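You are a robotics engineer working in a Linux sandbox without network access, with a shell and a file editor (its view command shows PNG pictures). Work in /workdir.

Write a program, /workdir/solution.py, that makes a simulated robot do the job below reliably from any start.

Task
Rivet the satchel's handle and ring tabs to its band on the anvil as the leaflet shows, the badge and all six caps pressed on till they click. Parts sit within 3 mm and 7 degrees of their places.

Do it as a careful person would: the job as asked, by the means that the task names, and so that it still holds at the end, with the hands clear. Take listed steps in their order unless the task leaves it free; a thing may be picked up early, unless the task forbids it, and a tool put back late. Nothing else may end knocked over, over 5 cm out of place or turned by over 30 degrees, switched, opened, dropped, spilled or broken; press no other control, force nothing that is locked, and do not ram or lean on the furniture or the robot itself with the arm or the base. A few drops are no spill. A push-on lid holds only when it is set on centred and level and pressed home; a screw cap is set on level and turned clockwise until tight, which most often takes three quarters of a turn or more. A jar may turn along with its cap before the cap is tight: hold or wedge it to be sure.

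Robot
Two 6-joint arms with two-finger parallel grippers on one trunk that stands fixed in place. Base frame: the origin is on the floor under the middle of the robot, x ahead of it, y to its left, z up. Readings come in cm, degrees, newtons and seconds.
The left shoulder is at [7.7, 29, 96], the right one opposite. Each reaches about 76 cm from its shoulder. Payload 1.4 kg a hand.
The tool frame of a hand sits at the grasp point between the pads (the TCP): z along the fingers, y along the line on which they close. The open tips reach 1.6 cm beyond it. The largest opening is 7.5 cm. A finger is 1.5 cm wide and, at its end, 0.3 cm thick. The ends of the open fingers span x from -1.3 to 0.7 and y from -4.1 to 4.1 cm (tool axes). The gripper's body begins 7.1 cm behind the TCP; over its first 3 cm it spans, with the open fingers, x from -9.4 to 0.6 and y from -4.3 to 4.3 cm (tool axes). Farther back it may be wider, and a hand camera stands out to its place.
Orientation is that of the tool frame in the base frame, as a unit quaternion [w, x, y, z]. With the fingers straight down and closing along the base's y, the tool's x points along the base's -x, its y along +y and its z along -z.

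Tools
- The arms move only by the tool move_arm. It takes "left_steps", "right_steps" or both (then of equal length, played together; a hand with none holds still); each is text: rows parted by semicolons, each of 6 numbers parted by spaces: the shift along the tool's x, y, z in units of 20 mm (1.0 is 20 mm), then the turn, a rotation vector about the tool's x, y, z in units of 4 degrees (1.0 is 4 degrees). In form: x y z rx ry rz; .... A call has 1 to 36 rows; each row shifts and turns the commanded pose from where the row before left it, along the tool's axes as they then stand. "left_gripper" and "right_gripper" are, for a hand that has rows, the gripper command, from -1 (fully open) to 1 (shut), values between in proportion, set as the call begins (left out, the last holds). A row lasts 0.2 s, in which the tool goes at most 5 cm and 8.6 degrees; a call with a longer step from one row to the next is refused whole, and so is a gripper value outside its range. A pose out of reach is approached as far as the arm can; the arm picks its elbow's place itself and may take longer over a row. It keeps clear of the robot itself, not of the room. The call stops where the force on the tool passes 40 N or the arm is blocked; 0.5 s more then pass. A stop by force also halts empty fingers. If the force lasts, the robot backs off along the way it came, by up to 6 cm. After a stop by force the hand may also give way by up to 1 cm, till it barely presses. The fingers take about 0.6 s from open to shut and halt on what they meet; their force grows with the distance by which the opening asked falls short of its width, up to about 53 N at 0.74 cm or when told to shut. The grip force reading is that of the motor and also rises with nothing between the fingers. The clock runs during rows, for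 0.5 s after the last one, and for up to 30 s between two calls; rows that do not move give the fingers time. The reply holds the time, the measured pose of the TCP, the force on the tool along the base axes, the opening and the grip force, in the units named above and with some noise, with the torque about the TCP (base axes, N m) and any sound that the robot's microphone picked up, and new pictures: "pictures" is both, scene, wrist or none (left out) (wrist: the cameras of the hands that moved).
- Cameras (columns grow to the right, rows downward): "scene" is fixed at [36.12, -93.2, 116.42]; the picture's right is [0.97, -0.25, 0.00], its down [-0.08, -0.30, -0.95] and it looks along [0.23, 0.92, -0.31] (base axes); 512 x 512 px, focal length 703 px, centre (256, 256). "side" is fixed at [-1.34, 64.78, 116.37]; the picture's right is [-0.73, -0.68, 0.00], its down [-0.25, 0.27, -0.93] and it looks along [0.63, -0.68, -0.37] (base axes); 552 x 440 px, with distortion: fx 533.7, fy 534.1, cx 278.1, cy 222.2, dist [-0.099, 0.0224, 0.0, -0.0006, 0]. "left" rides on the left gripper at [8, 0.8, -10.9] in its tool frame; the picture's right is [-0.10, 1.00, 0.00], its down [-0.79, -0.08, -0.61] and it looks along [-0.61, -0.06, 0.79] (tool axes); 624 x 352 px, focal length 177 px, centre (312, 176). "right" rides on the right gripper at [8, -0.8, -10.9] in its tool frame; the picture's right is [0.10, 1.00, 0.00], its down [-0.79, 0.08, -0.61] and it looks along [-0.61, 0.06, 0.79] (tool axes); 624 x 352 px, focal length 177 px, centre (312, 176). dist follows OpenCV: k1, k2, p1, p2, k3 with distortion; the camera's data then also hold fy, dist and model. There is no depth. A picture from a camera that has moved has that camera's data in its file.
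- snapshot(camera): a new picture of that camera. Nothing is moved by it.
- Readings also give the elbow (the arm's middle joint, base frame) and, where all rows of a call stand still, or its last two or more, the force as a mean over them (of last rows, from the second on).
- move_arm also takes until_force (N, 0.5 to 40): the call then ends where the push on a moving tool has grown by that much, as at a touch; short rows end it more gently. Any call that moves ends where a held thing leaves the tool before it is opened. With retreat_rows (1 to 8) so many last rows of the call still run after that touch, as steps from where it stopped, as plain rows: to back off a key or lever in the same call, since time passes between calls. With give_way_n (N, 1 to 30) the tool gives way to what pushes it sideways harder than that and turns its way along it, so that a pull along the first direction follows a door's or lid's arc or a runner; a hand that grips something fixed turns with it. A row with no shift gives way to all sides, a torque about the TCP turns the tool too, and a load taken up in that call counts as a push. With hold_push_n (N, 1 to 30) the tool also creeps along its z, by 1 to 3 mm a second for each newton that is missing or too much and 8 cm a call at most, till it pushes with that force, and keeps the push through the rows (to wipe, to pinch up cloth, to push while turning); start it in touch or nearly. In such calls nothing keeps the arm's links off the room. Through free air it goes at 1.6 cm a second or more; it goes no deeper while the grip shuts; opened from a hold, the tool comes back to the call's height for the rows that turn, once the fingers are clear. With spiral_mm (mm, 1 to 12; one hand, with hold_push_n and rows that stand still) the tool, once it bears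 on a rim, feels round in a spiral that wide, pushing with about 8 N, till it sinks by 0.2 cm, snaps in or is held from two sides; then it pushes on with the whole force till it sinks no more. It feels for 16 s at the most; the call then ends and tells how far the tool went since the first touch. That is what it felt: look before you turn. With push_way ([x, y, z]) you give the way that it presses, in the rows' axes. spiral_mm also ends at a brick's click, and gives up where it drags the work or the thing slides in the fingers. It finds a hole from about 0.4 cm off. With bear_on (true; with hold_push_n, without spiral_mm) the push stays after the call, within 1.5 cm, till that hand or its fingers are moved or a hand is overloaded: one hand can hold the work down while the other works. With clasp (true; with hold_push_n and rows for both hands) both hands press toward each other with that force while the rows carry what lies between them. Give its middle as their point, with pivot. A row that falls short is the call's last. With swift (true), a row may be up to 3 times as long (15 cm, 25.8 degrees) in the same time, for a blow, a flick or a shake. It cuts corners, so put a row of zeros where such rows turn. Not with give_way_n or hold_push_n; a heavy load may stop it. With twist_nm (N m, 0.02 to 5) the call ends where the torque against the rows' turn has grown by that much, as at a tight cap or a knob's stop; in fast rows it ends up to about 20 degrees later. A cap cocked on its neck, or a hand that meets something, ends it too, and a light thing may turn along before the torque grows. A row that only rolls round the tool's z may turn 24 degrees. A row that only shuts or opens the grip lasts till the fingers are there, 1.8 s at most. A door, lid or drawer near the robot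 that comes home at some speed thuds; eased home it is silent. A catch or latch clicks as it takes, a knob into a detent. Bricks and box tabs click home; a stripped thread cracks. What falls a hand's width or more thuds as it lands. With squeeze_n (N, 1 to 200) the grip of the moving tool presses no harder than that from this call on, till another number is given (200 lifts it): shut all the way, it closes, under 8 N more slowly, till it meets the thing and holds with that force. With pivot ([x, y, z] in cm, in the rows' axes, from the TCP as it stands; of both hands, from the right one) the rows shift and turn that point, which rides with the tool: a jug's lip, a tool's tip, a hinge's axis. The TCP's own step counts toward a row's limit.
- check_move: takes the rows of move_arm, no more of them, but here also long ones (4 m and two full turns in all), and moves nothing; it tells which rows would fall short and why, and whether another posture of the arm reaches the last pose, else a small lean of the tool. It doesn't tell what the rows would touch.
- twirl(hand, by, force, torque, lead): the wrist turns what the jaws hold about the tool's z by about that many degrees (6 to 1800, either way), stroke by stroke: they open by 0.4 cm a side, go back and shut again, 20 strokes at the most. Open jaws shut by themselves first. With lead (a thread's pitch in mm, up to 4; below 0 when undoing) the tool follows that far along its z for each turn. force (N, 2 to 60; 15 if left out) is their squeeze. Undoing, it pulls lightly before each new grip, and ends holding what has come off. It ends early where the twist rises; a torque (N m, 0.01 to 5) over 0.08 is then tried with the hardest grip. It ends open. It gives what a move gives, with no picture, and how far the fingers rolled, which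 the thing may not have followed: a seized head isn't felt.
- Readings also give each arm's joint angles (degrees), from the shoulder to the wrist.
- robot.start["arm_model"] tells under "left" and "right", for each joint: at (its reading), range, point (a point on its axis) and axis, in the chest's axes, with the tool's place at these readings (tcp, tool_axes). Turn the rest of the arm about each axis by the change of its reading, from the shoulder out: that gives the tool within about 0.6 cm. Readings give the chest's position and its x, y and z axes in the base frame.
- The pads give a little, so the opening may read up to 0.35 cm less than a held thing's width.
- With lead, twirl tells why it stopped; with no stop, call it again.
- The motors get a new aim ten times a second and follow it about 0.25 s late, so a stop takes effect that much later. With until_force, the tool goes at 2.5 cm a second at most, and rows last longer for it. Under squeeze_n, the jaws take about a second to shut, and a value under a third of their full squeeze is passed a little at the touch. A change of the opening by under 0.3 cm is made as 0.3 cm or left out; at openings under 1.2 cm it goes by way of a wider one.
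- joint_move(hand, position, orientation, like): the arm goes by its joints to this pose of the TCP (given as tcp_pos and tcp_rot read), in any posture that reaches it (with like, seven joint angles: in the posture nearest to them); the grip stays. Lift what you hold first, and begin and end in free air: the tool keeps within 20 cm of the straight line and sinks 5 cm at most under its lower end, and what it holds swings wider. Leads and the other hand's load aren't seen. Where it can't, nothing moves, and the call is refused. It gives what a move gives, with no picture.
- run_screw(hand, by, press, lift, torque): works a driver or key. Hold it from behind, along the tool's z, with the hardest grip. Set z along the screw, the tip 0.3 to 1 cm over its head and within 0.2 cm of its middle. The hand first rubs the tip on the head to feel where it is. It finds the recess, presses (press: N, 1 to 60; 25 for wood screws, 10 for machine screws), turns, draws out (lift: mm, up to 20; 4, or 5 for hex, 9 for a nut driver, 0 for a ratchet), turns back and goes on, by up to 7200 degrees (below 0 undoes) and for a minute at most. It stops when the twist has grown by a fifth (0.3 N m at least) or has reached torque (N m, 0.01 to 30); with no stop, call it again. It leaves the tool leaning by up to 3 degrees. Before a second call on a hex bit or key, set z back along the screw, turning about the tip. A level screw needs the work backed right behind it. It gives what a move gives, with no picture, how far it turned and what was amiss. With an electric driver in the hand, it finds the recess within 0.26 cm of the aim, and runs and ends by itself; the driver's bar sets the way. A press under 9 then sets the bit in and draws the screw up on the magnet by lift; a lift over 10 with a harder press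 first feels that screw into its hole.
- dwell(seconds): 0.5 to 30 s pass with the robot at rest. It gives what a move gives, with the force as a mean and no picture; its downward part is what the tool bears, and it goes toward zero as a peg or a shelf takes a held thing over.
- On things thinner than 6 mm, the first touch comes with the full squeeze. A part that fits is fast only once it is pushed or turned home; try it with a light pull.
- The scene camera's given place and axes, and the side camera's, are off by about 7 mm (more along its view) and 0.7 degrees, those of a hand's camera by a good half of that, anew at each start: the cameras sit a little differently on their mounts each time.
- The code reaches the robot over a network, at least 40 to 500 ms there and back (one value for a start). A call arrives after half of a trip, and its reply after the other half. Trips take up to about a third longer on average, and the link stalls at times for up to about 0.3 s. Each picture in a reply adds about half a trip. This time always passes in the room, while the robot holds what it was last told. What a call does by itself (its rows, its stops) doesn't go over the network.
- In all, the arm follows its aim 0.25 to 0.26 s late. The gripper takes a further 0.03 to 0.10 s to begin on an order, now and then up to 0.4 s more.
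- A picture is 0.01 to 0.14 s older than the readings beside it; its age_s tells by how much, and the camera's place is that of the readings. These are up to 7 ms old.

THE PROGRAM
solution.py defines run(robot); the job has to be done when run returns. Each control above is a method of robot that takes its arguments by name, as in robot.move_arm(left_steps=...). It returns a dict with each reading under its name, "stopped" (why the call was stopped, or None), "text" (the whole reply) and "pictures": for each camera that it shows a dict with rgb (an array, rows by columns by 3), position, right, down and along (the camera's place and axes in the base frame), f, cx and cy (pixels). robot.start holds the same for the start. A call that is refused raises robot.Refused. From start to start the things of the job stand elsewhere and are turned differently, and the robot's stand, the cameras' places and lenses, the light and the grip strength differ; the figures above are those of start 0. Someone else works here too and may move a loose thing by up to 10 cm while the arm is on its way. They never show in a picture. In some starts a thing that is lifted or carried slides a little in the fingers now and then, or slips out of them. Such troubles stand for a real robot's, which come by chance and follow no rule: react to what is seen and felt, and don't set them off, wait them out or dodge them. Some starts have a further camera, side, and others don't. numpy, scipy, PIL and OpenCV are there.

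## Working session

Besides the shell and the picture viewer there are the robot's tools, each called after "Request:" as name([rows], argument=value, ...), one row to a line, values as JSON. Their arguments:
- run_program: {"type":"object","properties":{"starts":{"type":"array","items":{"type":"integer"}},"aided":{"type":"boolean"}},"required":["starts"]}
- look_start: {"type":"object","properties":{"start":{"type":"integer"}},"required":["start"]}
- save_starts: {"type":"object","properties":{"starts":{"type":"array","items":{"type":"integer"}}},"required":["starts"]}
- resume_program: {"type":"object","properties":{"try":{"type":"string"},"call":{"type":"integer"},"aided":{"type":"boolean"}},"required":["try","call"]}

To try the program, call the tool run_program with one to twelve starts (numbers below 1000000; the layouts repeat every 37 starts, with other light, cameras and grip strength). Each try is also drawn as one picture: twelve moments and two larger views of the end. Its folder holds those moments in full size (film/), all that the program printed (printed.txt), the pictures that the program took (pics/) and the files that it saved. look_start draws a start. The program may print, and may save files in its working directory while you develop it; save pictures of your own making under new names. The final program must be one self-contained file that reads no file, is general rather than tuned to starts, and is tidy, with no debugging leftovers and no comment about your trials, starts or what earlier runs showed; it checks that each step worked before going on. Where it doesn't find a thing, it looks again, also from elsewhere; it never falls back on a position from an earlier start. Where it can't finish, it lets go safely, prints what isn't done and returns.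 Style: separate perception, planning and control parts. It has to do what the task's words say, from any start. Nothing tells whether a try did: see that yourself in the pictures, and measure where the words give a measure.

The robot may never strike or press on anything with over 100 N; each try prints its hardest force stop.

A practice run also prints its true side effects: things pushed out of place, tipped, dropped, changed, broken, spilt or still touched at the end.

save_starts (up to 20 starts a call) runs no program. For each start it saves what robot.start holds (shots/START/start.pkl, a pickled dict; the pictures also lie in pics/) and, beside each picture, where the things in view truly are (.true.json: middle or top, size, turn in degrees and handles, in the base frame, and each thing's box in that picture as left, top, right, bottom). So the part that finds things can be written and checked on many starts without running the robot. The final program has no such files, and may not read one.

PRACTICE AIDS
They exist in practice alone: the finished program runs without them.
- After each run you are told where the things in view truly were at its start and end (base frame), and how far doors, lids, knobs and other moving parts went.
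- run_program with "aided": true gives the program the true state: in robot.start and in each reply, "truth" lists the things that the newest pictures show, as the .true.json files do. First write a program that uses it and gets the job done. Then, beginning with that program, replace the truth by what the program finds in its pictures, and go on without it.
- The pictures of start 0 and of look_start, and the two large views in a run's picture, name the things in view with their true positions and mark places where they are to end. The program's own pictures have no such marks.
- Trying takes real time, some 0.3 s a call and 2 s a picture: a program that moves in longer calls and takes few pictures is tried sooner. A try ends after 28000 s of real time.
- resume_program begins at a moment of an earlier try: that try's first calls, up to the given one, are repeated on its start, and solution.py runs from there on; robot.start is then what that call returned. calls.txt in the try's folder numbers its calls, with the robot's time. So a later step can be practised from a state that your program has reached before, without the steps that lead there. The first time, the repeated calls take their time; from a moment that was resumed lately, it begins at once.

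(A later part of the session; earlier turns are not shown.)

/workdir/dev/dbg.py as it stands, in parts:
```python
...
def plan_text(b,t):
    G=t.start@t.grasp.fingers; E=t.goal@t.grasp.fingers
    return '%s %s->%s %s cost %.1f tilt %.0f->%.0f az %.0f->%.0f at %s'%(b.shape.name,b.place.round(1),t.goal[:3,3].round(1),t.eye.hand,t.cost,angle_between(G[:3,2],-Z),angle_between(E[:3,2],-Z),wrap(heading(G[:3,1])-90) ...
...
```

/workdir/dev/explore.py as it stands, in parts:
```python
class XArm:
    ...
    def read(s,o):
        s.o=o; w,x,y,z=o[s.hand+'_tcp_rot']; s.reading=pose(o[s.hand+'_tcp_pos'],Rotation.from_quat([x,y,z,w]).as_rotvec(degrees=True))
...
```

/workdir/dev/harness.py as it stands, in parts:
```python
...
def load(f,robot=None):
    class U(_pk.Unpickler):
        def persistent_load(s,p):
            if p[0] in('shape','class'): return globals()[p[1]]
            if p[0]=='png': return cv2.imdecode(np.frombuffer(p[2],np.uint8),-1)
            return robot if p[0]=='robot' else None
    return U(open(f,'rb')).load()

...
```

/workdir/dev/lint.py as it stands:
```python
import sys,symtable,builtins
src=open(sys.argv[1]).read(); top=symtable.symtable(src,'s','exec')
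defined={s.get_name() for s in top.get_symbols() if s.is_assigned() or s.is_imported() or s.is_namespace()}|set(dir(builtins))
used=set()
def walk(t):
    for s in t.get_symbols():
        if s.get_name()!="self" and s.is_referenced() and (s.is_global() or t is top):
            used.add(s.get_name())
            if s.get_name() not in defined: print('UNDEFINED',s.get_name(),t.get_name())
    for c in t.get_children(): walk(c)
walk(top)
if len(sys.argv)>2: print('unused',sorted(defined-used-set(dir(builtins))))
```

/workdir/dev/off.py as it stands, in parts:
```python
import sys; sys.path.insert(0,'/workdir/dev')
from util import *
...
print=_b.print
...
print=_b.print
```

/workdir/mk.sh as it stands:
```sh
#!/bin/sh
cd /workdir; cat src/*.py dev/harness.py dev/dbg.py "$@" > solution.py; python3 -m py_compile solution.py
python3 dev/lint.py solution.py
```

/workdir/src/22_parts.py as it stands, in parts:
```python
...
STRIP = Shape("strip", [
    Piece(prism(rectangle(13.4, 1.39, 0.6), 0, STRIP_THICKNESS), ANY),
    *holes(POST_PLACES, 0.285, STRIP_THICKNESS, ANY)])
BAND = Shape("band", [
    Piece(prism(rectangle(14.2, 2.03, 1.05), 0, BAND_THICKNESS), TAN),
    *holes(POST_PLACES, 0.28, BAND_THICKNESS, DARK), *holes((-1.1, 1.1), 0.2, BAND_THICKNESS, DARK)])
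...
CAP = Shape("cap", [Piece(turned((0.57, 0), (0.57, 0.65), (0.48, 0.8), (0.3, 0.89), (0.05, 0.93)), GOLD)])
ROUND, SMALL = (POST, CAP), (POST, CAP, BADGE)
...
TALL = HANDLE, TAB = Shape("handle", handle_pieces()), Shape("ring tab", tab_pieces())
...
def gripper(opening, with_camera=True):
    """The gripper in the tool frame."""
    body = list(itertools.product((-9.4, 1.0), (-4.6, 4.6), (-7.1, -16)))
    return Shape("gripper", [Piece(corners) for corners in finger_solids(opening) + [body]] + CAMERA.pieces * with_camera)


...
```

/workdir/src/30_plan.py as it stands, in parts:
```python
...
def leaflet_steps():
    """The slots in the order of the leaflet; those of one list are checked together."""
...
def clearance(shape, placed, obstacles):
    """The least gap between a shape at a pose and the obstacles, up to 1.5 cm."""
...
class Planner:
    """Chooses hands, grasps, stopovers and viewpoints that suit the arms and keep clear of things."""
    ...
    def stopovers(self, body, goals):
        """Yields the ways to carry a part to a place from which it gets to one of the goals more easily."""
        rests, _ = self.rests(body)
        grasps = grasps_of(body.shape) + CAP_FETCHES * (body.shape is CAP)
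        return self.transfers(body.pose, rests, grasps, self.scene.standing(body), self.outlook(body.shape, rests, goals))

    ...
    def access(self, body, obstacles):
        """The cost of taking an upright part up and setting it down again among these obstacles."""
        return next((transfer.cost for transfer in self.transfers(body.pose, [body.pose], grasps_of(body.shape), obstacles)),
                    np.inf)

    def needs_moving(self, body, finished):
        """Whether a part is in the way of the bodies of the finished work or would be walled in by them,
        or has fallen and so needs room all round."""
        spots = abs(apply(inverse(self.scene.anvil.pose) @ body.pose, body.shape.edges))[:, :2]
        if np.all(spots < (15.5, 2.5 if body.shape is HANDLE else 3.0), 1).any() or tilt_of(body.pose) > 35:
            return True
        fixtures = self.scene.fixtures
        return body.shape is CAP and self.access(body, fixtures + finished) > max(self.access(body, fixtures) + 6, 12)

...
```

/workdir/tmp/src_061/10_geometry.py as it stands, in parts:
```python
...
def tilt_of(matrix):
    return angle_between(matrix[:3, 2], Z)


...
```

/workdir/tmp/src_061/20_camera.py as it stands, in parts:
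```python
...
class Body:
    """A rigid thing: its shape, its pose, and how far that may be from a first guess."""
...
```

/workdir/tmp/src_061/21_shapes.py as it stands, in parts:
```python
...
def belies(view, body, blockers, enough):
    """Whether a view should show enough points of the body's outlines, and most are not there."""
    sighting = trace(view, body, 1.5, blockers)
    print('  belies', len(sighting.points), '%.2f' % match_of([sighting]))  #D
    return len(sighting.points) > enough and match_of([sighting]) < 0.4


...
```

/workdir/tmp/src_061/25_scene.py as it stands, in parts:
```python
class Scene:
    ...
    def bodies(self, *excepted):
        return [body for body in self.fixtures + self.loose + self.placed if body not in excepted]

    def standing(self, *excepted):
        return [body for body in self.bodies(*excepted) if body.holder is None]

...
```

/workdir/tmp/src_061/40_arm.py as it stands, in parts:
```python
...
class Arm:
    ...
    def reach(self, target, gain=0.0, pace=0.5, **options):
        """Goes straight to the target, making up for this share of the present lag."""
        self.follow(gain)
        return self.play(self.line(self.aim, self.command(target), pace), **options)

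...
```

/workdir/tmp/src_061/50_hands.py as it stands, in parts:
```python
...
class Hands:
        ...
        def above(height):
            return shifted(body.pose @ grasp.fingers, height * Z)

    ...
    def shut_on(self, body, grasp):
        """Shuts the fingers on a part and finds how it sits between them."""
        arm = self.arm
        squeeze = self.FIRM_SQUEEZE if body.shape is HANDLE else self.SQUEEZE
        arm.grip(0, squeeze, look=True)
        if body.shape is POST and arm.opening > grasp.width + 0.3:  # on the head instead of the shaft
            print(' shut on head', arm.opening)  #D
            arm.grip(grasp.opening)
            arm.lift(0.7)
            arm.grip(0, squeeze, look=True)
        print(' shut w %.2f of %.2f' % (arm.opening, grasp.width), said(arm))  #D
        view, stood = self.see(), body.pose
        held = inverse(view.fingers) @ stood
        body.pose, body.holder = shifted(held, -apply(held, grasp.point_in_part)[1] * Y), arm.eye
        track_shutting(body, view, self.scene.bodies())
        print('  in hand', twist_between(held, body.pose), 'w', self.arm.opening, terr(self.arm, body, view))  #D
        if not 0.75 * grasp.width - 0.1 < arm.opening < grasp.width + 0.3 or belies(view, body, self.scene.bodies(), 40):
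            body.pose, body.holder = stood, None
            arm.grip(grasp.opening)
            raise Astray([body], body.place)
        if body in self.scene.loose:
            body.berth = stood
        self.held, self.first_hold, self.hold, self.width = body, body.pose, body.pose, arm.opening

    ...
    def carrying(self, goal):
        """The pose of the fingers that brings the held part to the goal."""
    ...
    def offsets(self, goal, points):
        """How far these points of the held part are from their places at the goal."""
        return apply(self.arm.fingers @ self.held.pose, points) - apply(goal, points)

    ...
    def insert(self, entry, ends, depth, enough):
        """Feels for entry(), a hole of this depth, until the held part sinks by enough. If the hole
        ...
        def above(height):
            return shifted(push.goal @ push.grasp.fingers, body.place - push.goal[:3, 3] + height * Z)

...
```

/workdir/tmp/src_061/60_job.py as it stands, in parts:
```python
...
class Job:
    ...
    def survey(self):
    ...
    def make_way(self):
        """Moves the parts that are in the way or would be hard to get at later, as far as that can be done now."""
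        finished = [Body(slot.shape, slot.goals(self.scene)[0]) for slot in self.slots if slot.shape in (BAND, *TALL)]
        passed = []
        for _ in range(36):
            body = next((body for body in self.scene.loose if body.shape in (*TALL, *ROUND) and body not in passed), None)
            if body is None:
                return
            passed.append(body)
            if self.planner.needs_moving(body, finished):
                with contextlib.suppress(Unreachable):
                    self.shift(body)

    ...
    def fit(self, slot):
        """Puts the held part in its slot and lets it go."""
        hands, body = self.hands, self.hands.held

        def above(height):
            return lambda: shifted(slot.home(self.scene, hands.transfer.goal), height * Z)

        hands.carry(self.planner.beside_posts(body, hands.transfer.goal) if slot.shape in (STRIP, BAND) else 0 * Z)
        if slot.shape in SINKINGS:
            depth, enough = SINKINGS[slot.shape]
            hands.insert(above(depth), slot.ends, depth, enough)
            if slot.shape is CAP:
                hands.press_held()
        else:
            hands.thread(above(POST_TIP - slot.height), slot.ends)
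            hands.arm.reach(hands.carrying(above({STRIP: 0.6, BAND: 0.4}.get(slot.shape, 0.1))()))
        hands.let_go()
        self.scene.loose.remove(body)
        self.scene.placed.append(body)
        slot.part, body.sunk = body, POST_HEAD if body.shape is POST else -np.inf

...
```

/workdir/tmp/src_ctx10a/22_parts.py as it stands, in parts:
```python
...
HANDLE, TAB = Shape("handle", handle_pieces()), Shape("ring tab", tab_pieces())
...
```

```bash
cd /workdir && sed -n '/STEP DONE the handle/,$p' runs/062_start223/dev.txt | cut -c1-200 | grep -v -e "^  cand" -e "belies" | sed -n 1,190p | awk '/^PLAN|^RELAY|TROUBLE|DABS|SNAP|dab|STEP|EXAM|shut|in hand/' | sed -n 1,140p
```

```text
STEP DONE the handle at 0.0 cm from the anvil's middle call 739 real 2374
PLAN cap at 12.1 cm from t cap [25.7  6.8 74.2]->[41.6 21.1 77.6] left cost 1.0 tilt 5->5 az -60->-75 at [ 0.1 -0.2  0.2]
 shut w 1.12 of 1.14 []
  in hand [ 0.05 -0.02  0.02  0.01 -0.21 -0.  ] w 1.12 None
  in hand [0.91, 1.0] [0. 0. 0. 0. 0. 0.] w 1.12 None
  in hand [0.73, 0.73] [0. 0. 0. 0. 0. 0.] w 1.12 None
   dab [-0.03 -0.03 -0.4 ] seen [-0.02 -0.03 -0.4  -0.15 -0.12 -0.06] h 77.56 [ 0.3 -0.   1.9]
  DABS cap left [-0.02 -0.03 -0.4 ] 1
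  SNAPHELD cap True 20 tilt 5 r 37 w 1.1 [-0.01  0.02 -0.09  0.1  -0.08  0.33]
STEP DONE the cap at 12.1 cm from the anvil's middle call 761 real 2458
PLAN cap at -12.1 cm from  cap [ 49.4 -13.4  74. ]->[41.6 -3.1 77.6] right cost 0.8 tilt 0->0 az 120->105 at [-0.1  0.2  0.1]
 shut w 1.12 of 1.14 []
  in hand [ 0.01  0.11  0.    0.13 -0.19  0.  ] w 1.12 None
  in hand [0.86, 0.93] [0. 0. 0. 0. 0. 0.] w 1.12 None
  in hand [0.86, 0.86] [0. 0. 0. 0. 0. 0.] w 1.12 None
   dab [ 0.08 -0.   -0.4 ] seen [ 0.08 -0.   -0.4  -0.02 -0.02  0.16] h 77.60 [-0.4  0.   2.9]
  DABS cap right [ 0.08 -0.   -0.4 ] 1
  SNAPHELD cap True 25 tilt 0 r 45 w 1.1 [ 0.02 -0.02 -0.08  0.09 -0.24 -0.33]
STEP DONE the cap at -12.1 cm from the anvil's middle call 790 real 2574
PLAN cap at -9.6 cm from t cap [ 54.6 -13.9  74. ]->[41.6 -0.6 77.6] right cost 0.7 tilt 20->20 az 15->45 at [0.3 0.1 0.4]
 shut w 1.15 of 1.14 []
  in hand [-0.   -0.06  0.    0.06  0.02  0.  ] w 1.15 None
  in hand [1.0, 1.0] [0. 0. 0. 0. 0. 0.] w 1.15 None
  in hand [0.86, 1.0] [0. 0. 0. 0. 0. 0.] w 1.15 None
   dab [-0.    0.05 -0.41] seen [-0.    0.06 -0.41  0.13 -0.12  0.22] h 77.72 [0.2 0.2 3. ]
  DABS cap right [-0.    0.06 -0.41] 1
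  SNAPHELD cap True 20 tilt 21 r 46 w 1.12 [-0.05  0.02 -0.1   0.23 -0.03  0.07]
STEP DONE the cap at -9.6 cm from the anvil's middle call 816 real 2661
PLAN cap at -7.5 cm from t cap [25.3 -7.  74.1]->[41.6  1.5 77.6] left cost 1.4 tilt 5->5 az -60->-105 at [ 0.2 -0.3  0.2]
 shut w 0.93 of 1.14 []
  in hand [-0.06  0.04 -0.   -0.03  0.17 -0.  ] w 0.93 None
  in hand [0.67, 0.78] [0. 0. 0. 0. 0. 0.] w 0.93 None
  in hand [0.56, 0.67] [0. 0. 0. 0. 0. 0.] w 0.93 None
   dab [ 0.07  0.01 -0.02] seen [ 0.07  0.01 -0.02  0.02  0.03  0.09] h 78.04 [-0.5  0.5  3.6]
   dab [ 0.04  0.07 -0.03] seen [ 0.03  0.08 -0.03  0.1   0.09 -0.16] h 78.03 [-1.3  0.8  3.2]
   dab [ 0.03 -0.05 -0.02] seen [ 0.03 -0.05 -0.02  0.26 -0.09 -0.07] h 78.04 [ 1.2 -1.1  6.2]
   dab [ 0.03 -0.05 -0.05] seen [ 0.04 -0.04 -0.05  0.16 -0.15 -0.15] h 78.01 [ 0.5 -1.3  5.8]
   dab [-0.02 -0.1  -0.05] seen [-0.02 -0.1  -0.05 -0.17 -0.12 -0.33] h 78.01 [ 1.1 -1.2  4.7]
   dab [-0.04 -0.09 -0.05] seen [-0.04 -0.09 -0.05  0.19  0.16 -0.3 ] h 78.01 [-0.8  0.4  4.1]
   dab [-0.08 -0.09 -0.04] seen [-0.08 -0.09 -0.04  0.11  0.1  -0.17] h 78.01 [-0.3 -0.1  3.4]
   dab [-0.06 -0.11 -0.03] seen [-0.06 -0.1  -0.03  0.1   0.1  -0.21] h 78.02 [-1.3  0.9  3.4]
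  in hand [0.67, 0.56] [0. 0. 0. 0. 0. 0.] w 0.93 None
   dab [-0.1  -0.09  0.06] seen [-0.1  -0.1   0.06 -0.33 -0.02 -0.25] h 78.09 [-0.6  0.   1.8]
   dab [ 0.08 -0.13  0.03] seen [ 0.09 -0.15  0.03 -0.54 -0.31 -0.32] h 78.07 [-0.7  0.8  2. ]
   dab [ 0.09 -0.07  0.02] seen [ 0.11 -0.09  0.02 -0.58 -0.63 -0.15] h 78.05 [-0.9  0.   2.6]
   dab [0.02 0.02 0.02] seen [ 0.03  0.01  0.02 -0.47 -0.39 -0.  ] h 78.06 [-0.1  0.3  2.2]
   dab [ 0.09 -0.13  0.02] seen [ 0.1  -0.15  0.02 -0.56 -0.46 -0.16] h 78.05 [ 0.5 -0.4  4.5]
   dab [0.11 0.09 0.02] seen [ 0.13  0.07  0.02 -0.49 -0.56 -0.06] h 78.06 [ 0.6 -1.   3.9]
   dab [ 0.09  0.14 -0.01] seen [ 0.11  0.13 -0.01 -0.51 -0.72 -0.01] h 78.03 [ 0.2 -0.4  3.1]
   dab [ 0.1   0.15 -0.02] seen [ 0.12  0.14 -0.02 -0.33 -0.58  0.02] h 78.02 [-0.1  0.3  2.2]
   dab [ 0.09  0.16 -0.03] seen [ 0.11  0.15 -0.03 -0.32 -0.58  0.19] h 78.01 [ 0.3 -0.1  2.4]
  in hand [0.56, 0.56] [0. 0. 0. 0. 0. 0.] w 0.93 None
   dab [-0.04 -0.13  0.01] seen [-0.03 -0.13  0.01 -0.13 -0.12 -0.14] h 78.04 [-0.2  0.4  3.7]
   dab [-0.14 -0.14  0.03] seen [-0.14 -0.15  0.02 -0.37  0.   -0.15] h 78.06 [-0.2  0.1  3.6]
   dab [-0.06 -0.09  0.01] seen [-0.06 -0.09  0.01  0.03  0.02 -0.46] h 78.04 [-0.5  0.2  3.8]
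   dab [-0.06 -0.15  0.04] seen [-0.06 -0.16  0.04 -0.41 -0.16 -0.51] h 78.07 [-0.4 -0.1  4.9]
   dab [-0.05 -0.05  0.01] seen [-0.04 -0.06  0.01 -0.24 -0.17 -0.26] h 78.04 [-0.5  0.3  3.7]
   dab [0.09 0.07 0.02] seen [ 0.1   0.06  0.02 -0.16 -0.26  0.  ] h 78.06 [-0.9  0.6  4.1]
   dab [ 0.08  0.07 -0.02] seen [ 0.09  0.07 -0.02 -0.16 -0.26  0.05] h 78.02 [ 0.6 -0.2  4.4]
   dab [-0.09 -0.08 -0.03] seen [-0.09 -0.08 -0.03 -0.13  0.06 -0.2 ] h 78.01 [ 0.1 -0.3  4.9]
   dab [0.16 0.17 0.  ] seen [ 0.16  0.17  0.   -0.05 -0.03 -0.07] h 78.04 [ 0.1 -0.2  3.4]
  in hand [1.0, 0.56] [0. 0. 0. 0. 0. 0.] w 0.93 None
   dab [-0.04 -0.11  0.03] seen [-0.04 -0.12  0.03 -0.13  0.22 -0.04] h 78.08 [-0.3  0.   2.5]
   dab [ 0.13 -0.15  0.04] seen [ 0.15 -0.17  0.04 -0.61 -0.45 -0.1 ] h 78.09 [ 0.2 -0.2  2.8]
   dab [-0.01 -0.07  0.04] seen [ 0.01 -0.09  0.04 -0.45 -0.47 -0.11] h 78.09 [ 1.2 -0.8  3.8]
   dab [-0.1  -0.15  0.01] seen [-0.09 -0.17  0.01 -0.47 -0.48 -0.32] h 78.06 [ 0.7 -1.   3.8]
   dab [-0.13 -0.15  0.02] seen [-0.12 -0.16  0.02 -0.27 -0.17 -0.3 ] h 78.07 [ 0.2 -0.8  3.8]
   dab [-0.1  -0.15 -0.  ] seen [-0.09 -0.17 -0.   -0.36 -0.24 -0.33] h 78.04 [-1.1  0.7  2.3]
   dab [-0.03 -0.1   0.03] seen [-0.02 -0.11  0.02 -0.53 -0.22 -0.49] h 78.07 [-0.1 -0.2  3.6]
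   dab [ 0.02 -0.1   0.03] seen [ 0.03 -0.12  0.03 -0.46 -0.31 -0.35] h 78.08 [ 1.1 -1.   3.6]
   dab [-0.11 -0.08  0.03] seen [-0.09 -0.09  0.03 -0.48 -0.46 -0.17] h 78.08 [ 1.  -0.8  3.6]
TROUBLE the cap does not go into its place call 882
  in hand [0.44, 0.44] [0. 0. 0. 0. 0. 0.] w 0.93 None
  in hand [1.0, 1.0] [0. 0. 0. 0. 0. 0.] w 0.93 None
EXAMINED cap [29.6 -3.1 74. ] t0 9.00 -> cap [29.9 -2.6 74.7] t89 1.09 3 None call 903
PLAN cap at -7.5 cm from t cap [24.2  1.6 74.1]->[41.6  1.5 77.6] right cost 1.8 tilt 0->0 az 60->-60 at [0.1 0.2 0.1]
 shut w 1.12 of 1.14 []
  in hand [-0.01  0.23 -0.   -0.   -0.07 -0.  ] w 1.12 None
  in hand [0.86, 1.0] [0. 0. 0. 0. 0. 0.] w 1.12 None
  in hand [0.79, 0.6] [0. 0. 0. 0. 0. 0.] w 1.12 None
   dab [ 0.18  0.05 -0.09] seen [ 0.19  0.06 -0.09  0.32 -0.07 -0.13] h 77.90 [ 0.4 -0.1  3.5]
   dab [-0.02 -0.09 -0.43] seen [-0.03 -0.09 -0.43  0.19  0.15  0.05] h 77.56 [-1.  -0.6  2.4]
  DABS cap right [-0.03 -0.09 -0.43] 2
  SNAPHELD cap True 29 tilt 0 r 47 w 1.1 [-0.02 -0.06 -0.08  0.07  0.1   0.1 ]
STEP DONE the cap at -7.5 cm from the anvil's middle call 932 real 3222
PLAN cap at 7.5 cm from th cap [ 24.9 -19.5  74.2]->[41.6 16.5 77.6] left cost 2.7 tilt 15->15 az 45->75 at [0.  0.  0.3]
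 shut w 1.15 of 1.14 []
  in hand [ 0.09 -0.31  0.02 -0.09 -0.31  0.  ] w 1.15 None
  in hand [0.92, 1.0] [0. 0. 0. 0. 0. 0.] w 1.15 None
  in hand [1.0, 1.0] [0. 0. 0. 0. 0. 0.] w 1.15 None
   dab [-0.03  0.14 -0.67] seen [-0.03  0.15 -0.67  0.18  0.08 -0.12] h 77.28 [-0.6 -0.3  0.3]
  DABS cap left [-0.03  0.15 -0.67] 1
  SNAPHELD cap True 25 tilt 15 r 38 w 1.1 [ 0.07 -0.02 -0.19 -0.42 -0.16  0.31]
STEP DONE the cap at 7.5 cm from the anvil's middle call 961 real 3320
RELAY cap [29.9 -2.6 74.7]->[29.6 -3.  74.6] right cost 5.7 tilt 9->9 az 121->-45 at [ 0.3 -0.2  0.4] tilt 90 -> 90
 shut w 0.95 of 1.12 []
  in hand [0.04 0.08 0.01 0.03 0.   0.  ] w 0.95 None
  in hand [1.0, 1.0] [0. 0. 0. 0. 0. 0.] w 0.93 None
  in hand [1.0, 1.0] [0. 0. 0. 0. 0. 0.] w 0.93 None
EXAMINED cap [29.7 -3.1 74.6] t89 9.00 -> cap [29.7 -3.2 74.7] t89 1.10 3 None call 998
RELAY cap [29.7 -3.2 74.7]->[29.6 -3.  74.4] right cost 4.7 tilt 9->47 az 45->120 at [ 0.4 -0.   0.5] tilt 90 -> 34
 shut w 1.12 of 1.12 []
  in hand [ 0.03  0.11  0.01  0.01 -0.55 -0.  ] w 1.12 None
  in hand [0.86, 0.92] [0. 0. 0. 0. 0. 0.] w 1.12 None
  in hand [0.86, 0.92] [0. 0. 0. 0. 0. 0.] w 1.12 None
EXAMINED cap [29.6 -3.1 74.4] t34 9.00 -> cap [29.5 -3.8 74.1] t0 0.99 3 None call 1032
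PLAN cap at 9.6 cm from th cap [29.5 -3.8 74.1]->[41.6 18.6 77.6] left cost 0.7 tilt 10->10 az -120->-105 at [-0.2 -0.3  0.3]
 shut w 1.10 of 1.14 []
  in hand [ 0.02 -0.08  0.01  0.   -0.15  0.  ] w 1.1 None
  in hand [0.71, 0.71] [0. 0. 0. 0. 0. 0.] w 1.1 None
  in hand [0.93, 0.93] [0. 0. 0. 0. 0. 0.] w 1.1 None
   dab [ 0.02 -0.04 -0.27] seen [ 0.03 -0.05 -0.27 -0.24 -0.19  0.41] h 77.72 [ 1.  -0.3  4.4]
   dab [-0.02 -0.05 -0.25] seen [-0.02 -0.06 -0.25 -0.23 -0.05  0.  ] h 77.73 [-0.5 -0.2  3.5]
   dab [-0.04 -0.05 -0.27] seen [-0.03 -0.05 -0.27 -0.16 -0.13  0.15] h 77.72 [ 0.6 -0.5  3.7]
   dab [ 0.02 -0.06 -0.26] seen [ 0.02 -0.06 -0.26  0.02  0.01  0.14] h 77.72 [0.4 0.3 4.6]
   dab [-0.06 -0.03 -0.27] seen [-0.06 -0.03 -0.27  0.01 -0.01 -0.02] h 77.71 [ 0.2 -0.6  3.5]
   dab [ 0.01 -0.07 -0.26] seen [ 0.01 -0.07 -0.26  0.   -0.15  0.16] h 77.73 [ 0.3 -0.1  4.3]
   dab [-0.02 -0.03 -0.28] seen [-0.02 -0.03 -0.28  0.16 -0.17  0.21] h 77.71 [ 0.2 -0.2  4. ]
```

```bash
cd /workdir && grep -h " shut w" runs/05*/dev.txt runs/06*/dev.txt | awk '{print $5, $3}' | sort | uniq -c | awk '{a[$2]=a[$2]" "$3"x"$1} END {for (k in a) print k":"a[k]}'; grep -n "cap \[2[45].* -[67]\.\|cap(2[45]...,-[67]" runs/062_start223/dev.txt | cut -c1-200 | head; sed -n '/^PLAN cap at -7.5/,/dab/p' runs/062_start223/dev.txt | head -9
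```

```text
1.76: 1.66x2 1.67x7 1.68x26 1.69x5 1.70x2
4.06: 3.90x1 3.91x5 3.92x6 3.93x1 3.94x16 3.95x8 3.96x6
1.12: 0.00x2 0.32x1 0.94x2 0.95x6 0.96x6 0.97x5 0.98x4 0.99x1 1.09x1 1.10x1 1.11x6 1.12x14 1.13x9 1.15x5 1.19x1 1.23x2
1.14: 0.00x1 0.83x1 0.93x1 1.08x1 1.09x4 1.10x18 1.11x20 1.12x91 1.13x42 1.14x38 1.15x25 1.16x21
0.34: 0.30x2 0.31x11 0.32x24 0.33x14 0.34x12 0.35x4 0.36x1 0.64x1 0.66x2
3.92: 0.00x1 3.81x2 3.83x5 3.85x4
0.36: 0.00x9 0.05x1 0.09x1 0.29x7 0.30x49 0.31x119 0.32x107 0.33x26 0.34x1 0.68x1
3.00: 2.90x4 2.91x2 2.92x5 2.93x5
2.78: 0.03x1 2.69x1 2.70x1 2.71x5 2.72x7 2.73x5 2.74x9 2.75x18 2.76x6 2.77x2
1.72: 1.48x1 1.49x2 1.50x1 1.51x4 1.52x5 1.53x2 1.54x8 1.55x1 1.56x3 1.57x2 1.59x1 1.60x1 1.63x3 1.64x1 1.65x2
70:EXAMINED cap [25.5 -7.1 74.7] t96 9.00 -> cap [23.9 -8.1 75.1] t179 0.99 3 None call 331
80:EXAMINED cap [25.6 -6.9 74.7] t96 9.00 -> cap [25.3 -7.  74.1] t0 0.89 3 None call 362
363:PLAN cap at -7.5 cm from t cap [25.3 -7.  74.1]->[41.6  1.5 77.6] left cost 1.4 tilt 5->5 az -60->-105 at [ 0.2 -0.3  0.2]
PLAN cap at -7.5 cm from t cap [25.3 -7.  74.1]->[41.6  1.5 77.6] left cost 1.4 tilt 5->5 az -60->-105 at [ 0.2 -0.3  0.2]
 seen [ 0.21 -0.15  0.05  0.   -0.    0.  ] [0.85, 0.9, 0.95, 0.85] None
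  belies 20 0.85
 at grasp err [0.05 0.11 0.05 0.13 0.1  0.1 ] [-0.78  1.48  1.33]
 shut w 0.93 of 1.14 []
  in hand [-0.06  0.04 -0.   -0.03  0.17 -0.  ] w 0.93 None
  belies 9 0.89
  in hand [0.67, 0.78] [0. 0. 0. 0. 0. 0.] w 0.93 None
  in hand [0.56, 0.67] [0. 0. 0. 0. 0. 0.] w 0.93 None
```

```bash
cd /workdir && cp -r src tmp/src_062 && python3 - <<'E'
import sys; sys.path.insert(0,'/workdir/dev'); from sub import sub
sub('60','''        finished = [Body(slot.shape, slot.goals(self.scene)[0]) for slot in self.slots if slot.shape in (BAND, *TALL)]
        passed = []''','''        passed = []''')
sub('60','''            if self.planner.needs_moving(body, finished):''','''            earlier = itertools.takewhile(lambda slot: slot.shape is not body.shape, self.slots)
            walls = [Body(slot.shape, slot.goals(self.scene)[0]) for slot in earlier if slot.shape in (BAND, *TALL)]
            if self.planner.needs_moving(body, walls):''')
sub('30','''    def needs_moving(self, body, finished):
        """Whether a part is in the way of the bodies of the finished work or would be walled in by them,
        or has fallen and so needs room all round."""''','''    def needs_moving(self, body, walls):
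        """Whether a part is in the way of the work, or would be walled in by these bodies of it when
        its turn comes, or has fallen and so needs room all round."""''')
sub('30','''        return body.shape is CAP and self.access(body, fixtures + finished) > max(self.access(body, fixtures) + 6, 12)''',
'''        return bool(walls) and self.access(body, fixtures + walls) > max(self.access(body, fixtures) + 6, 12)''')
sub('60','''            hands.arm.reach(hands.carrying(above({STRIP: 0.6, BAND: 0.4}.get(slot.shape, 0.1))()))
''','''            lowest = above({STRIP: 0.6, BAND: 0.4}.get(slot.shape, 0.1))()
            if slot.shape is not TAB or hands.offsets(lowest, slot.ends)[:, 2].max() > 0.3:  # a tab drags its post along
                hands.arm.reach(hands.carrying(lowest))
''')
sub('50','''        if not 0.75 * grasp.width - 0.1 < arm.opening < grasp.width + 0.3 or belies(view, body, self.scene.bodies(), 40):''',
'''        least = 1.02 if body.shape is CAP and tilt_of(stood) < 35 else 0.75 * grasp.width - 0.1  # a cap is wider than high
        if not least < arm.opening < grasp.width + 0.3 or belies(view, body, self.scene.bodies(), 40):''')
E
cat > tmp/a6.py <<'E'
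exec(open('/workdir/dev/off.py').read())
slots=[s for st in leaflet_steps() for s in st]
def goals(sc,sh): return [g for s in slots if s.shape is sh for g in s.goals(sc)]
S=load('/workdir/runs/062_start227/survey.pkl'); sc=S['sc']; P=Planner(sc,list({v.eye:0 for v in S['V']}))
for b in sc.loose:
    if b.shape in (*TALL,*ROUND):
        early=itertools.takewhile(lambda s:s.shape is not b.shape,slots)
        fin=[Body(s.shape,s.goals(sc)[0]) for s in early if s.shape in (BAND,*TALL)]
        m=P.needs_moving(b,fin); print(b.shape.name,b.place,m)
        if m:
            for t in itertools.islice(P.stopovers(b,goals(sc,b.shape)),3): print('   ',plan_text(b,t),clearance(gripper(t.grasp.opening),t.start@t.grasp.fingers,sc.standing(b)))
E
python3 tmp/a6.py; grep -h "RELAY ring tab" runs/05*/dev.txt runs/06*/dev.txt | cut -c1-150
```

```text
handle [70.94  4.81 74.  ] False
ring tab [43.18  7.07 74.  ] False
ring tab [63.25  0.24 74.  ] True
    ring tab [63.3  0.2 74. ]->[51.2  3.9 74. ] left cost 12.8 tilt 45->45 az -5->-75 at [1.2 0.  0.9] 0.4722118122927498
    ring tab [63.3  0.2 74. ]->[51.2  3.9 74. ] left cost 12.8 tilt 45->45 az -5->-90 at [1.2 0.  0.9] 0.4722118122927498
    ring tab [63.3  0.2 74. ]->[41.2  1.9 74. ] left cost 12.8 tilt 45->45 az -5->-105 at [1.2 0.  0.9] 0.4722118122927498
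post [ 39.17 -21.66  74.06] False
post [47.16  5.62 73.98] False
post [47.36 -9.59 73.98] False
post [ 45.02 -28.12  74.06] False
post [37.23  8.13 73.97] False
cap [38.25  4.66 74.05] False
cap [40.18 -2.97 74.06] False
cap [40.69 -9.76 74.06] False
cap [50.14 -6.55 74.  ] False
cap [64.83 -6.05 73.95] False
cap [ 67.36 -20.12  74.05] False
post [ 56.28 -28.53  74.08] False
RELAY ring tab [21.2 19.  74. ]->[29.6  2.8 74. ] left cost 3.7 tilt 20->20 az 3->-105 at [1.6 0.  0.6] tilt 0 -> 0
RELAY ring tab [35.8  9.5 74. ]->[31.6 -4.9 74. ] left cost 0.0 tilt 5->5 az -36->-150 at [1.6 0.1 1.7] tilt 0 -> 0
RELAY ring tab [69.3  8.8 74. ]->[37.1  6.6 74. ] left cost 13.2 tilt 45->45 az -31->45 at [1.2 0.  0.9] tilt 0 -> 0
RELAY ring tab [60.  24.8 74. ]->[30.6 -5.  74. ] left cost 0.6 tilt 25->25 az 30->-90 at [ 1.6 -0.1  1.7] tilt 0 -> 0
RELAY ring tab [39.8 39.1 74. ]->[31.3  2.7 74. ] left cost 1.1 tilt 10->10 az 96->-90 at [ 1.6 -0.1  1.7] tilt 0 -> 0
RELAY ring tab [ 61.5 -29.6  74. ]->[ 39.3 -15.3  74. ] right cost 5.0 tilt 35->35 az -8->-60 at [1.9 0.  0.9] tilt 0 -> 0
RELAY ring tab [41.9 26.7 74. ]->[31.3  2.7 74. ] left cost 31.1 tilt 5->5 az -70->45 at [1.2 0.  0.5] tilt 0 -> 0
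RELAY ring tab [49.  44.7 74. ]->[31.3  2.7 74. ] left cost 2.3 tilt 10->10 az 100->-45 at [1.6 0.1 1.7] tilt 0 -> 0
RELAY ring tab [64.2 -9.3 74. ]->[40.7 -3.1 74. ] right cost 1.9 tilt 40->40 az -9->90 at [1.6 0.1 1.8] tilt 0 -> 0
RELAY ring tab [40.6 -3.2 74. ]->[40.7 -3.1 74. ] right cost 0.0 tilt 5->5 az 90->90 at [1.6 0.1 1.7] tilt 0 -> 0
RELAY ring tab [59.9  6.7 74. ]->[42.3 -1.2 74. ] left cost 1.4 tilt 35->35 az -19->-45 at [1.6 0.1 1.8] tilt 0 -> 0
RELAY ring tab [63.  -1.7 74. ]->[40.5  7.2 74. ] left cost 7.6 tilt 45->45 az -3->-105 at [ 1.6 -0.1  1.8] tilt 0 -> 0
RELAY ring tab [63.1 -1.9 74. ]->[40.5  7.2 74. ] left cost 11.8 tilt 45->45 az -3->-105 at [ 1.6 -0.1  1.8] tilt 0 -> 0
RELAY ring tab [53.3 21.1 74. ]->[41.2  1.9 74. ] left cost 1.0 tilt 20->20 az -70->-90 at [ 1.6 -0.1  1.7] tilt 0 -> 0
RELAY ring tab [20.  13.1 74. ]->[26.8  9.7 74. ] left cost 5.3 tilt 20->20 az 28->-60 at [1.6 0.  0.6] tilt 0 -> 0
RELAY ring tab [59.9  6.7 74. ]->[42.2 -1.4 74. ] left cost 1.4 tilt 35->35 az -19->-45 at [1.6 0.1 1.8] tilt 0 -> 0
RELAY ring tab [23.7 -0.2 74. ]->[36.2  0.7 74. ] left cost 0.4 tilt 10->10 az -24->45 at [1.6 0.1 1.7] tilt 0 -> 0
```

```bash
cd /workdir && ./mk.sh && python3 -c "import ast;ast.parse(open('solution.py').read())" && ./final.sh tmp/final.py && wc -l tmp/final.py solution.py && cat final.sh && python3 -c "
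print([(s,s%37) for s in (264,287,263,266,268,271,272,276,277,278,279,283)])"
```

```text
  2869 tmp/final.py
  3004 solution.py
  5873 total
#!/bin/sh
cd /workdir; cat src/*.py | grep -v '#D$' > ${1:-solution.py}; python3 -m py_compile ${1:-solution.py}; python3 dev/lint.py ${1:-solution.py}
[(264, 5), (287, 28), (263, 4), (266, 7), (268, 9), (271, 12), (272, 13), (276, 17), (277, 18), (278, 19), (279, 20), (283, 24)]
```

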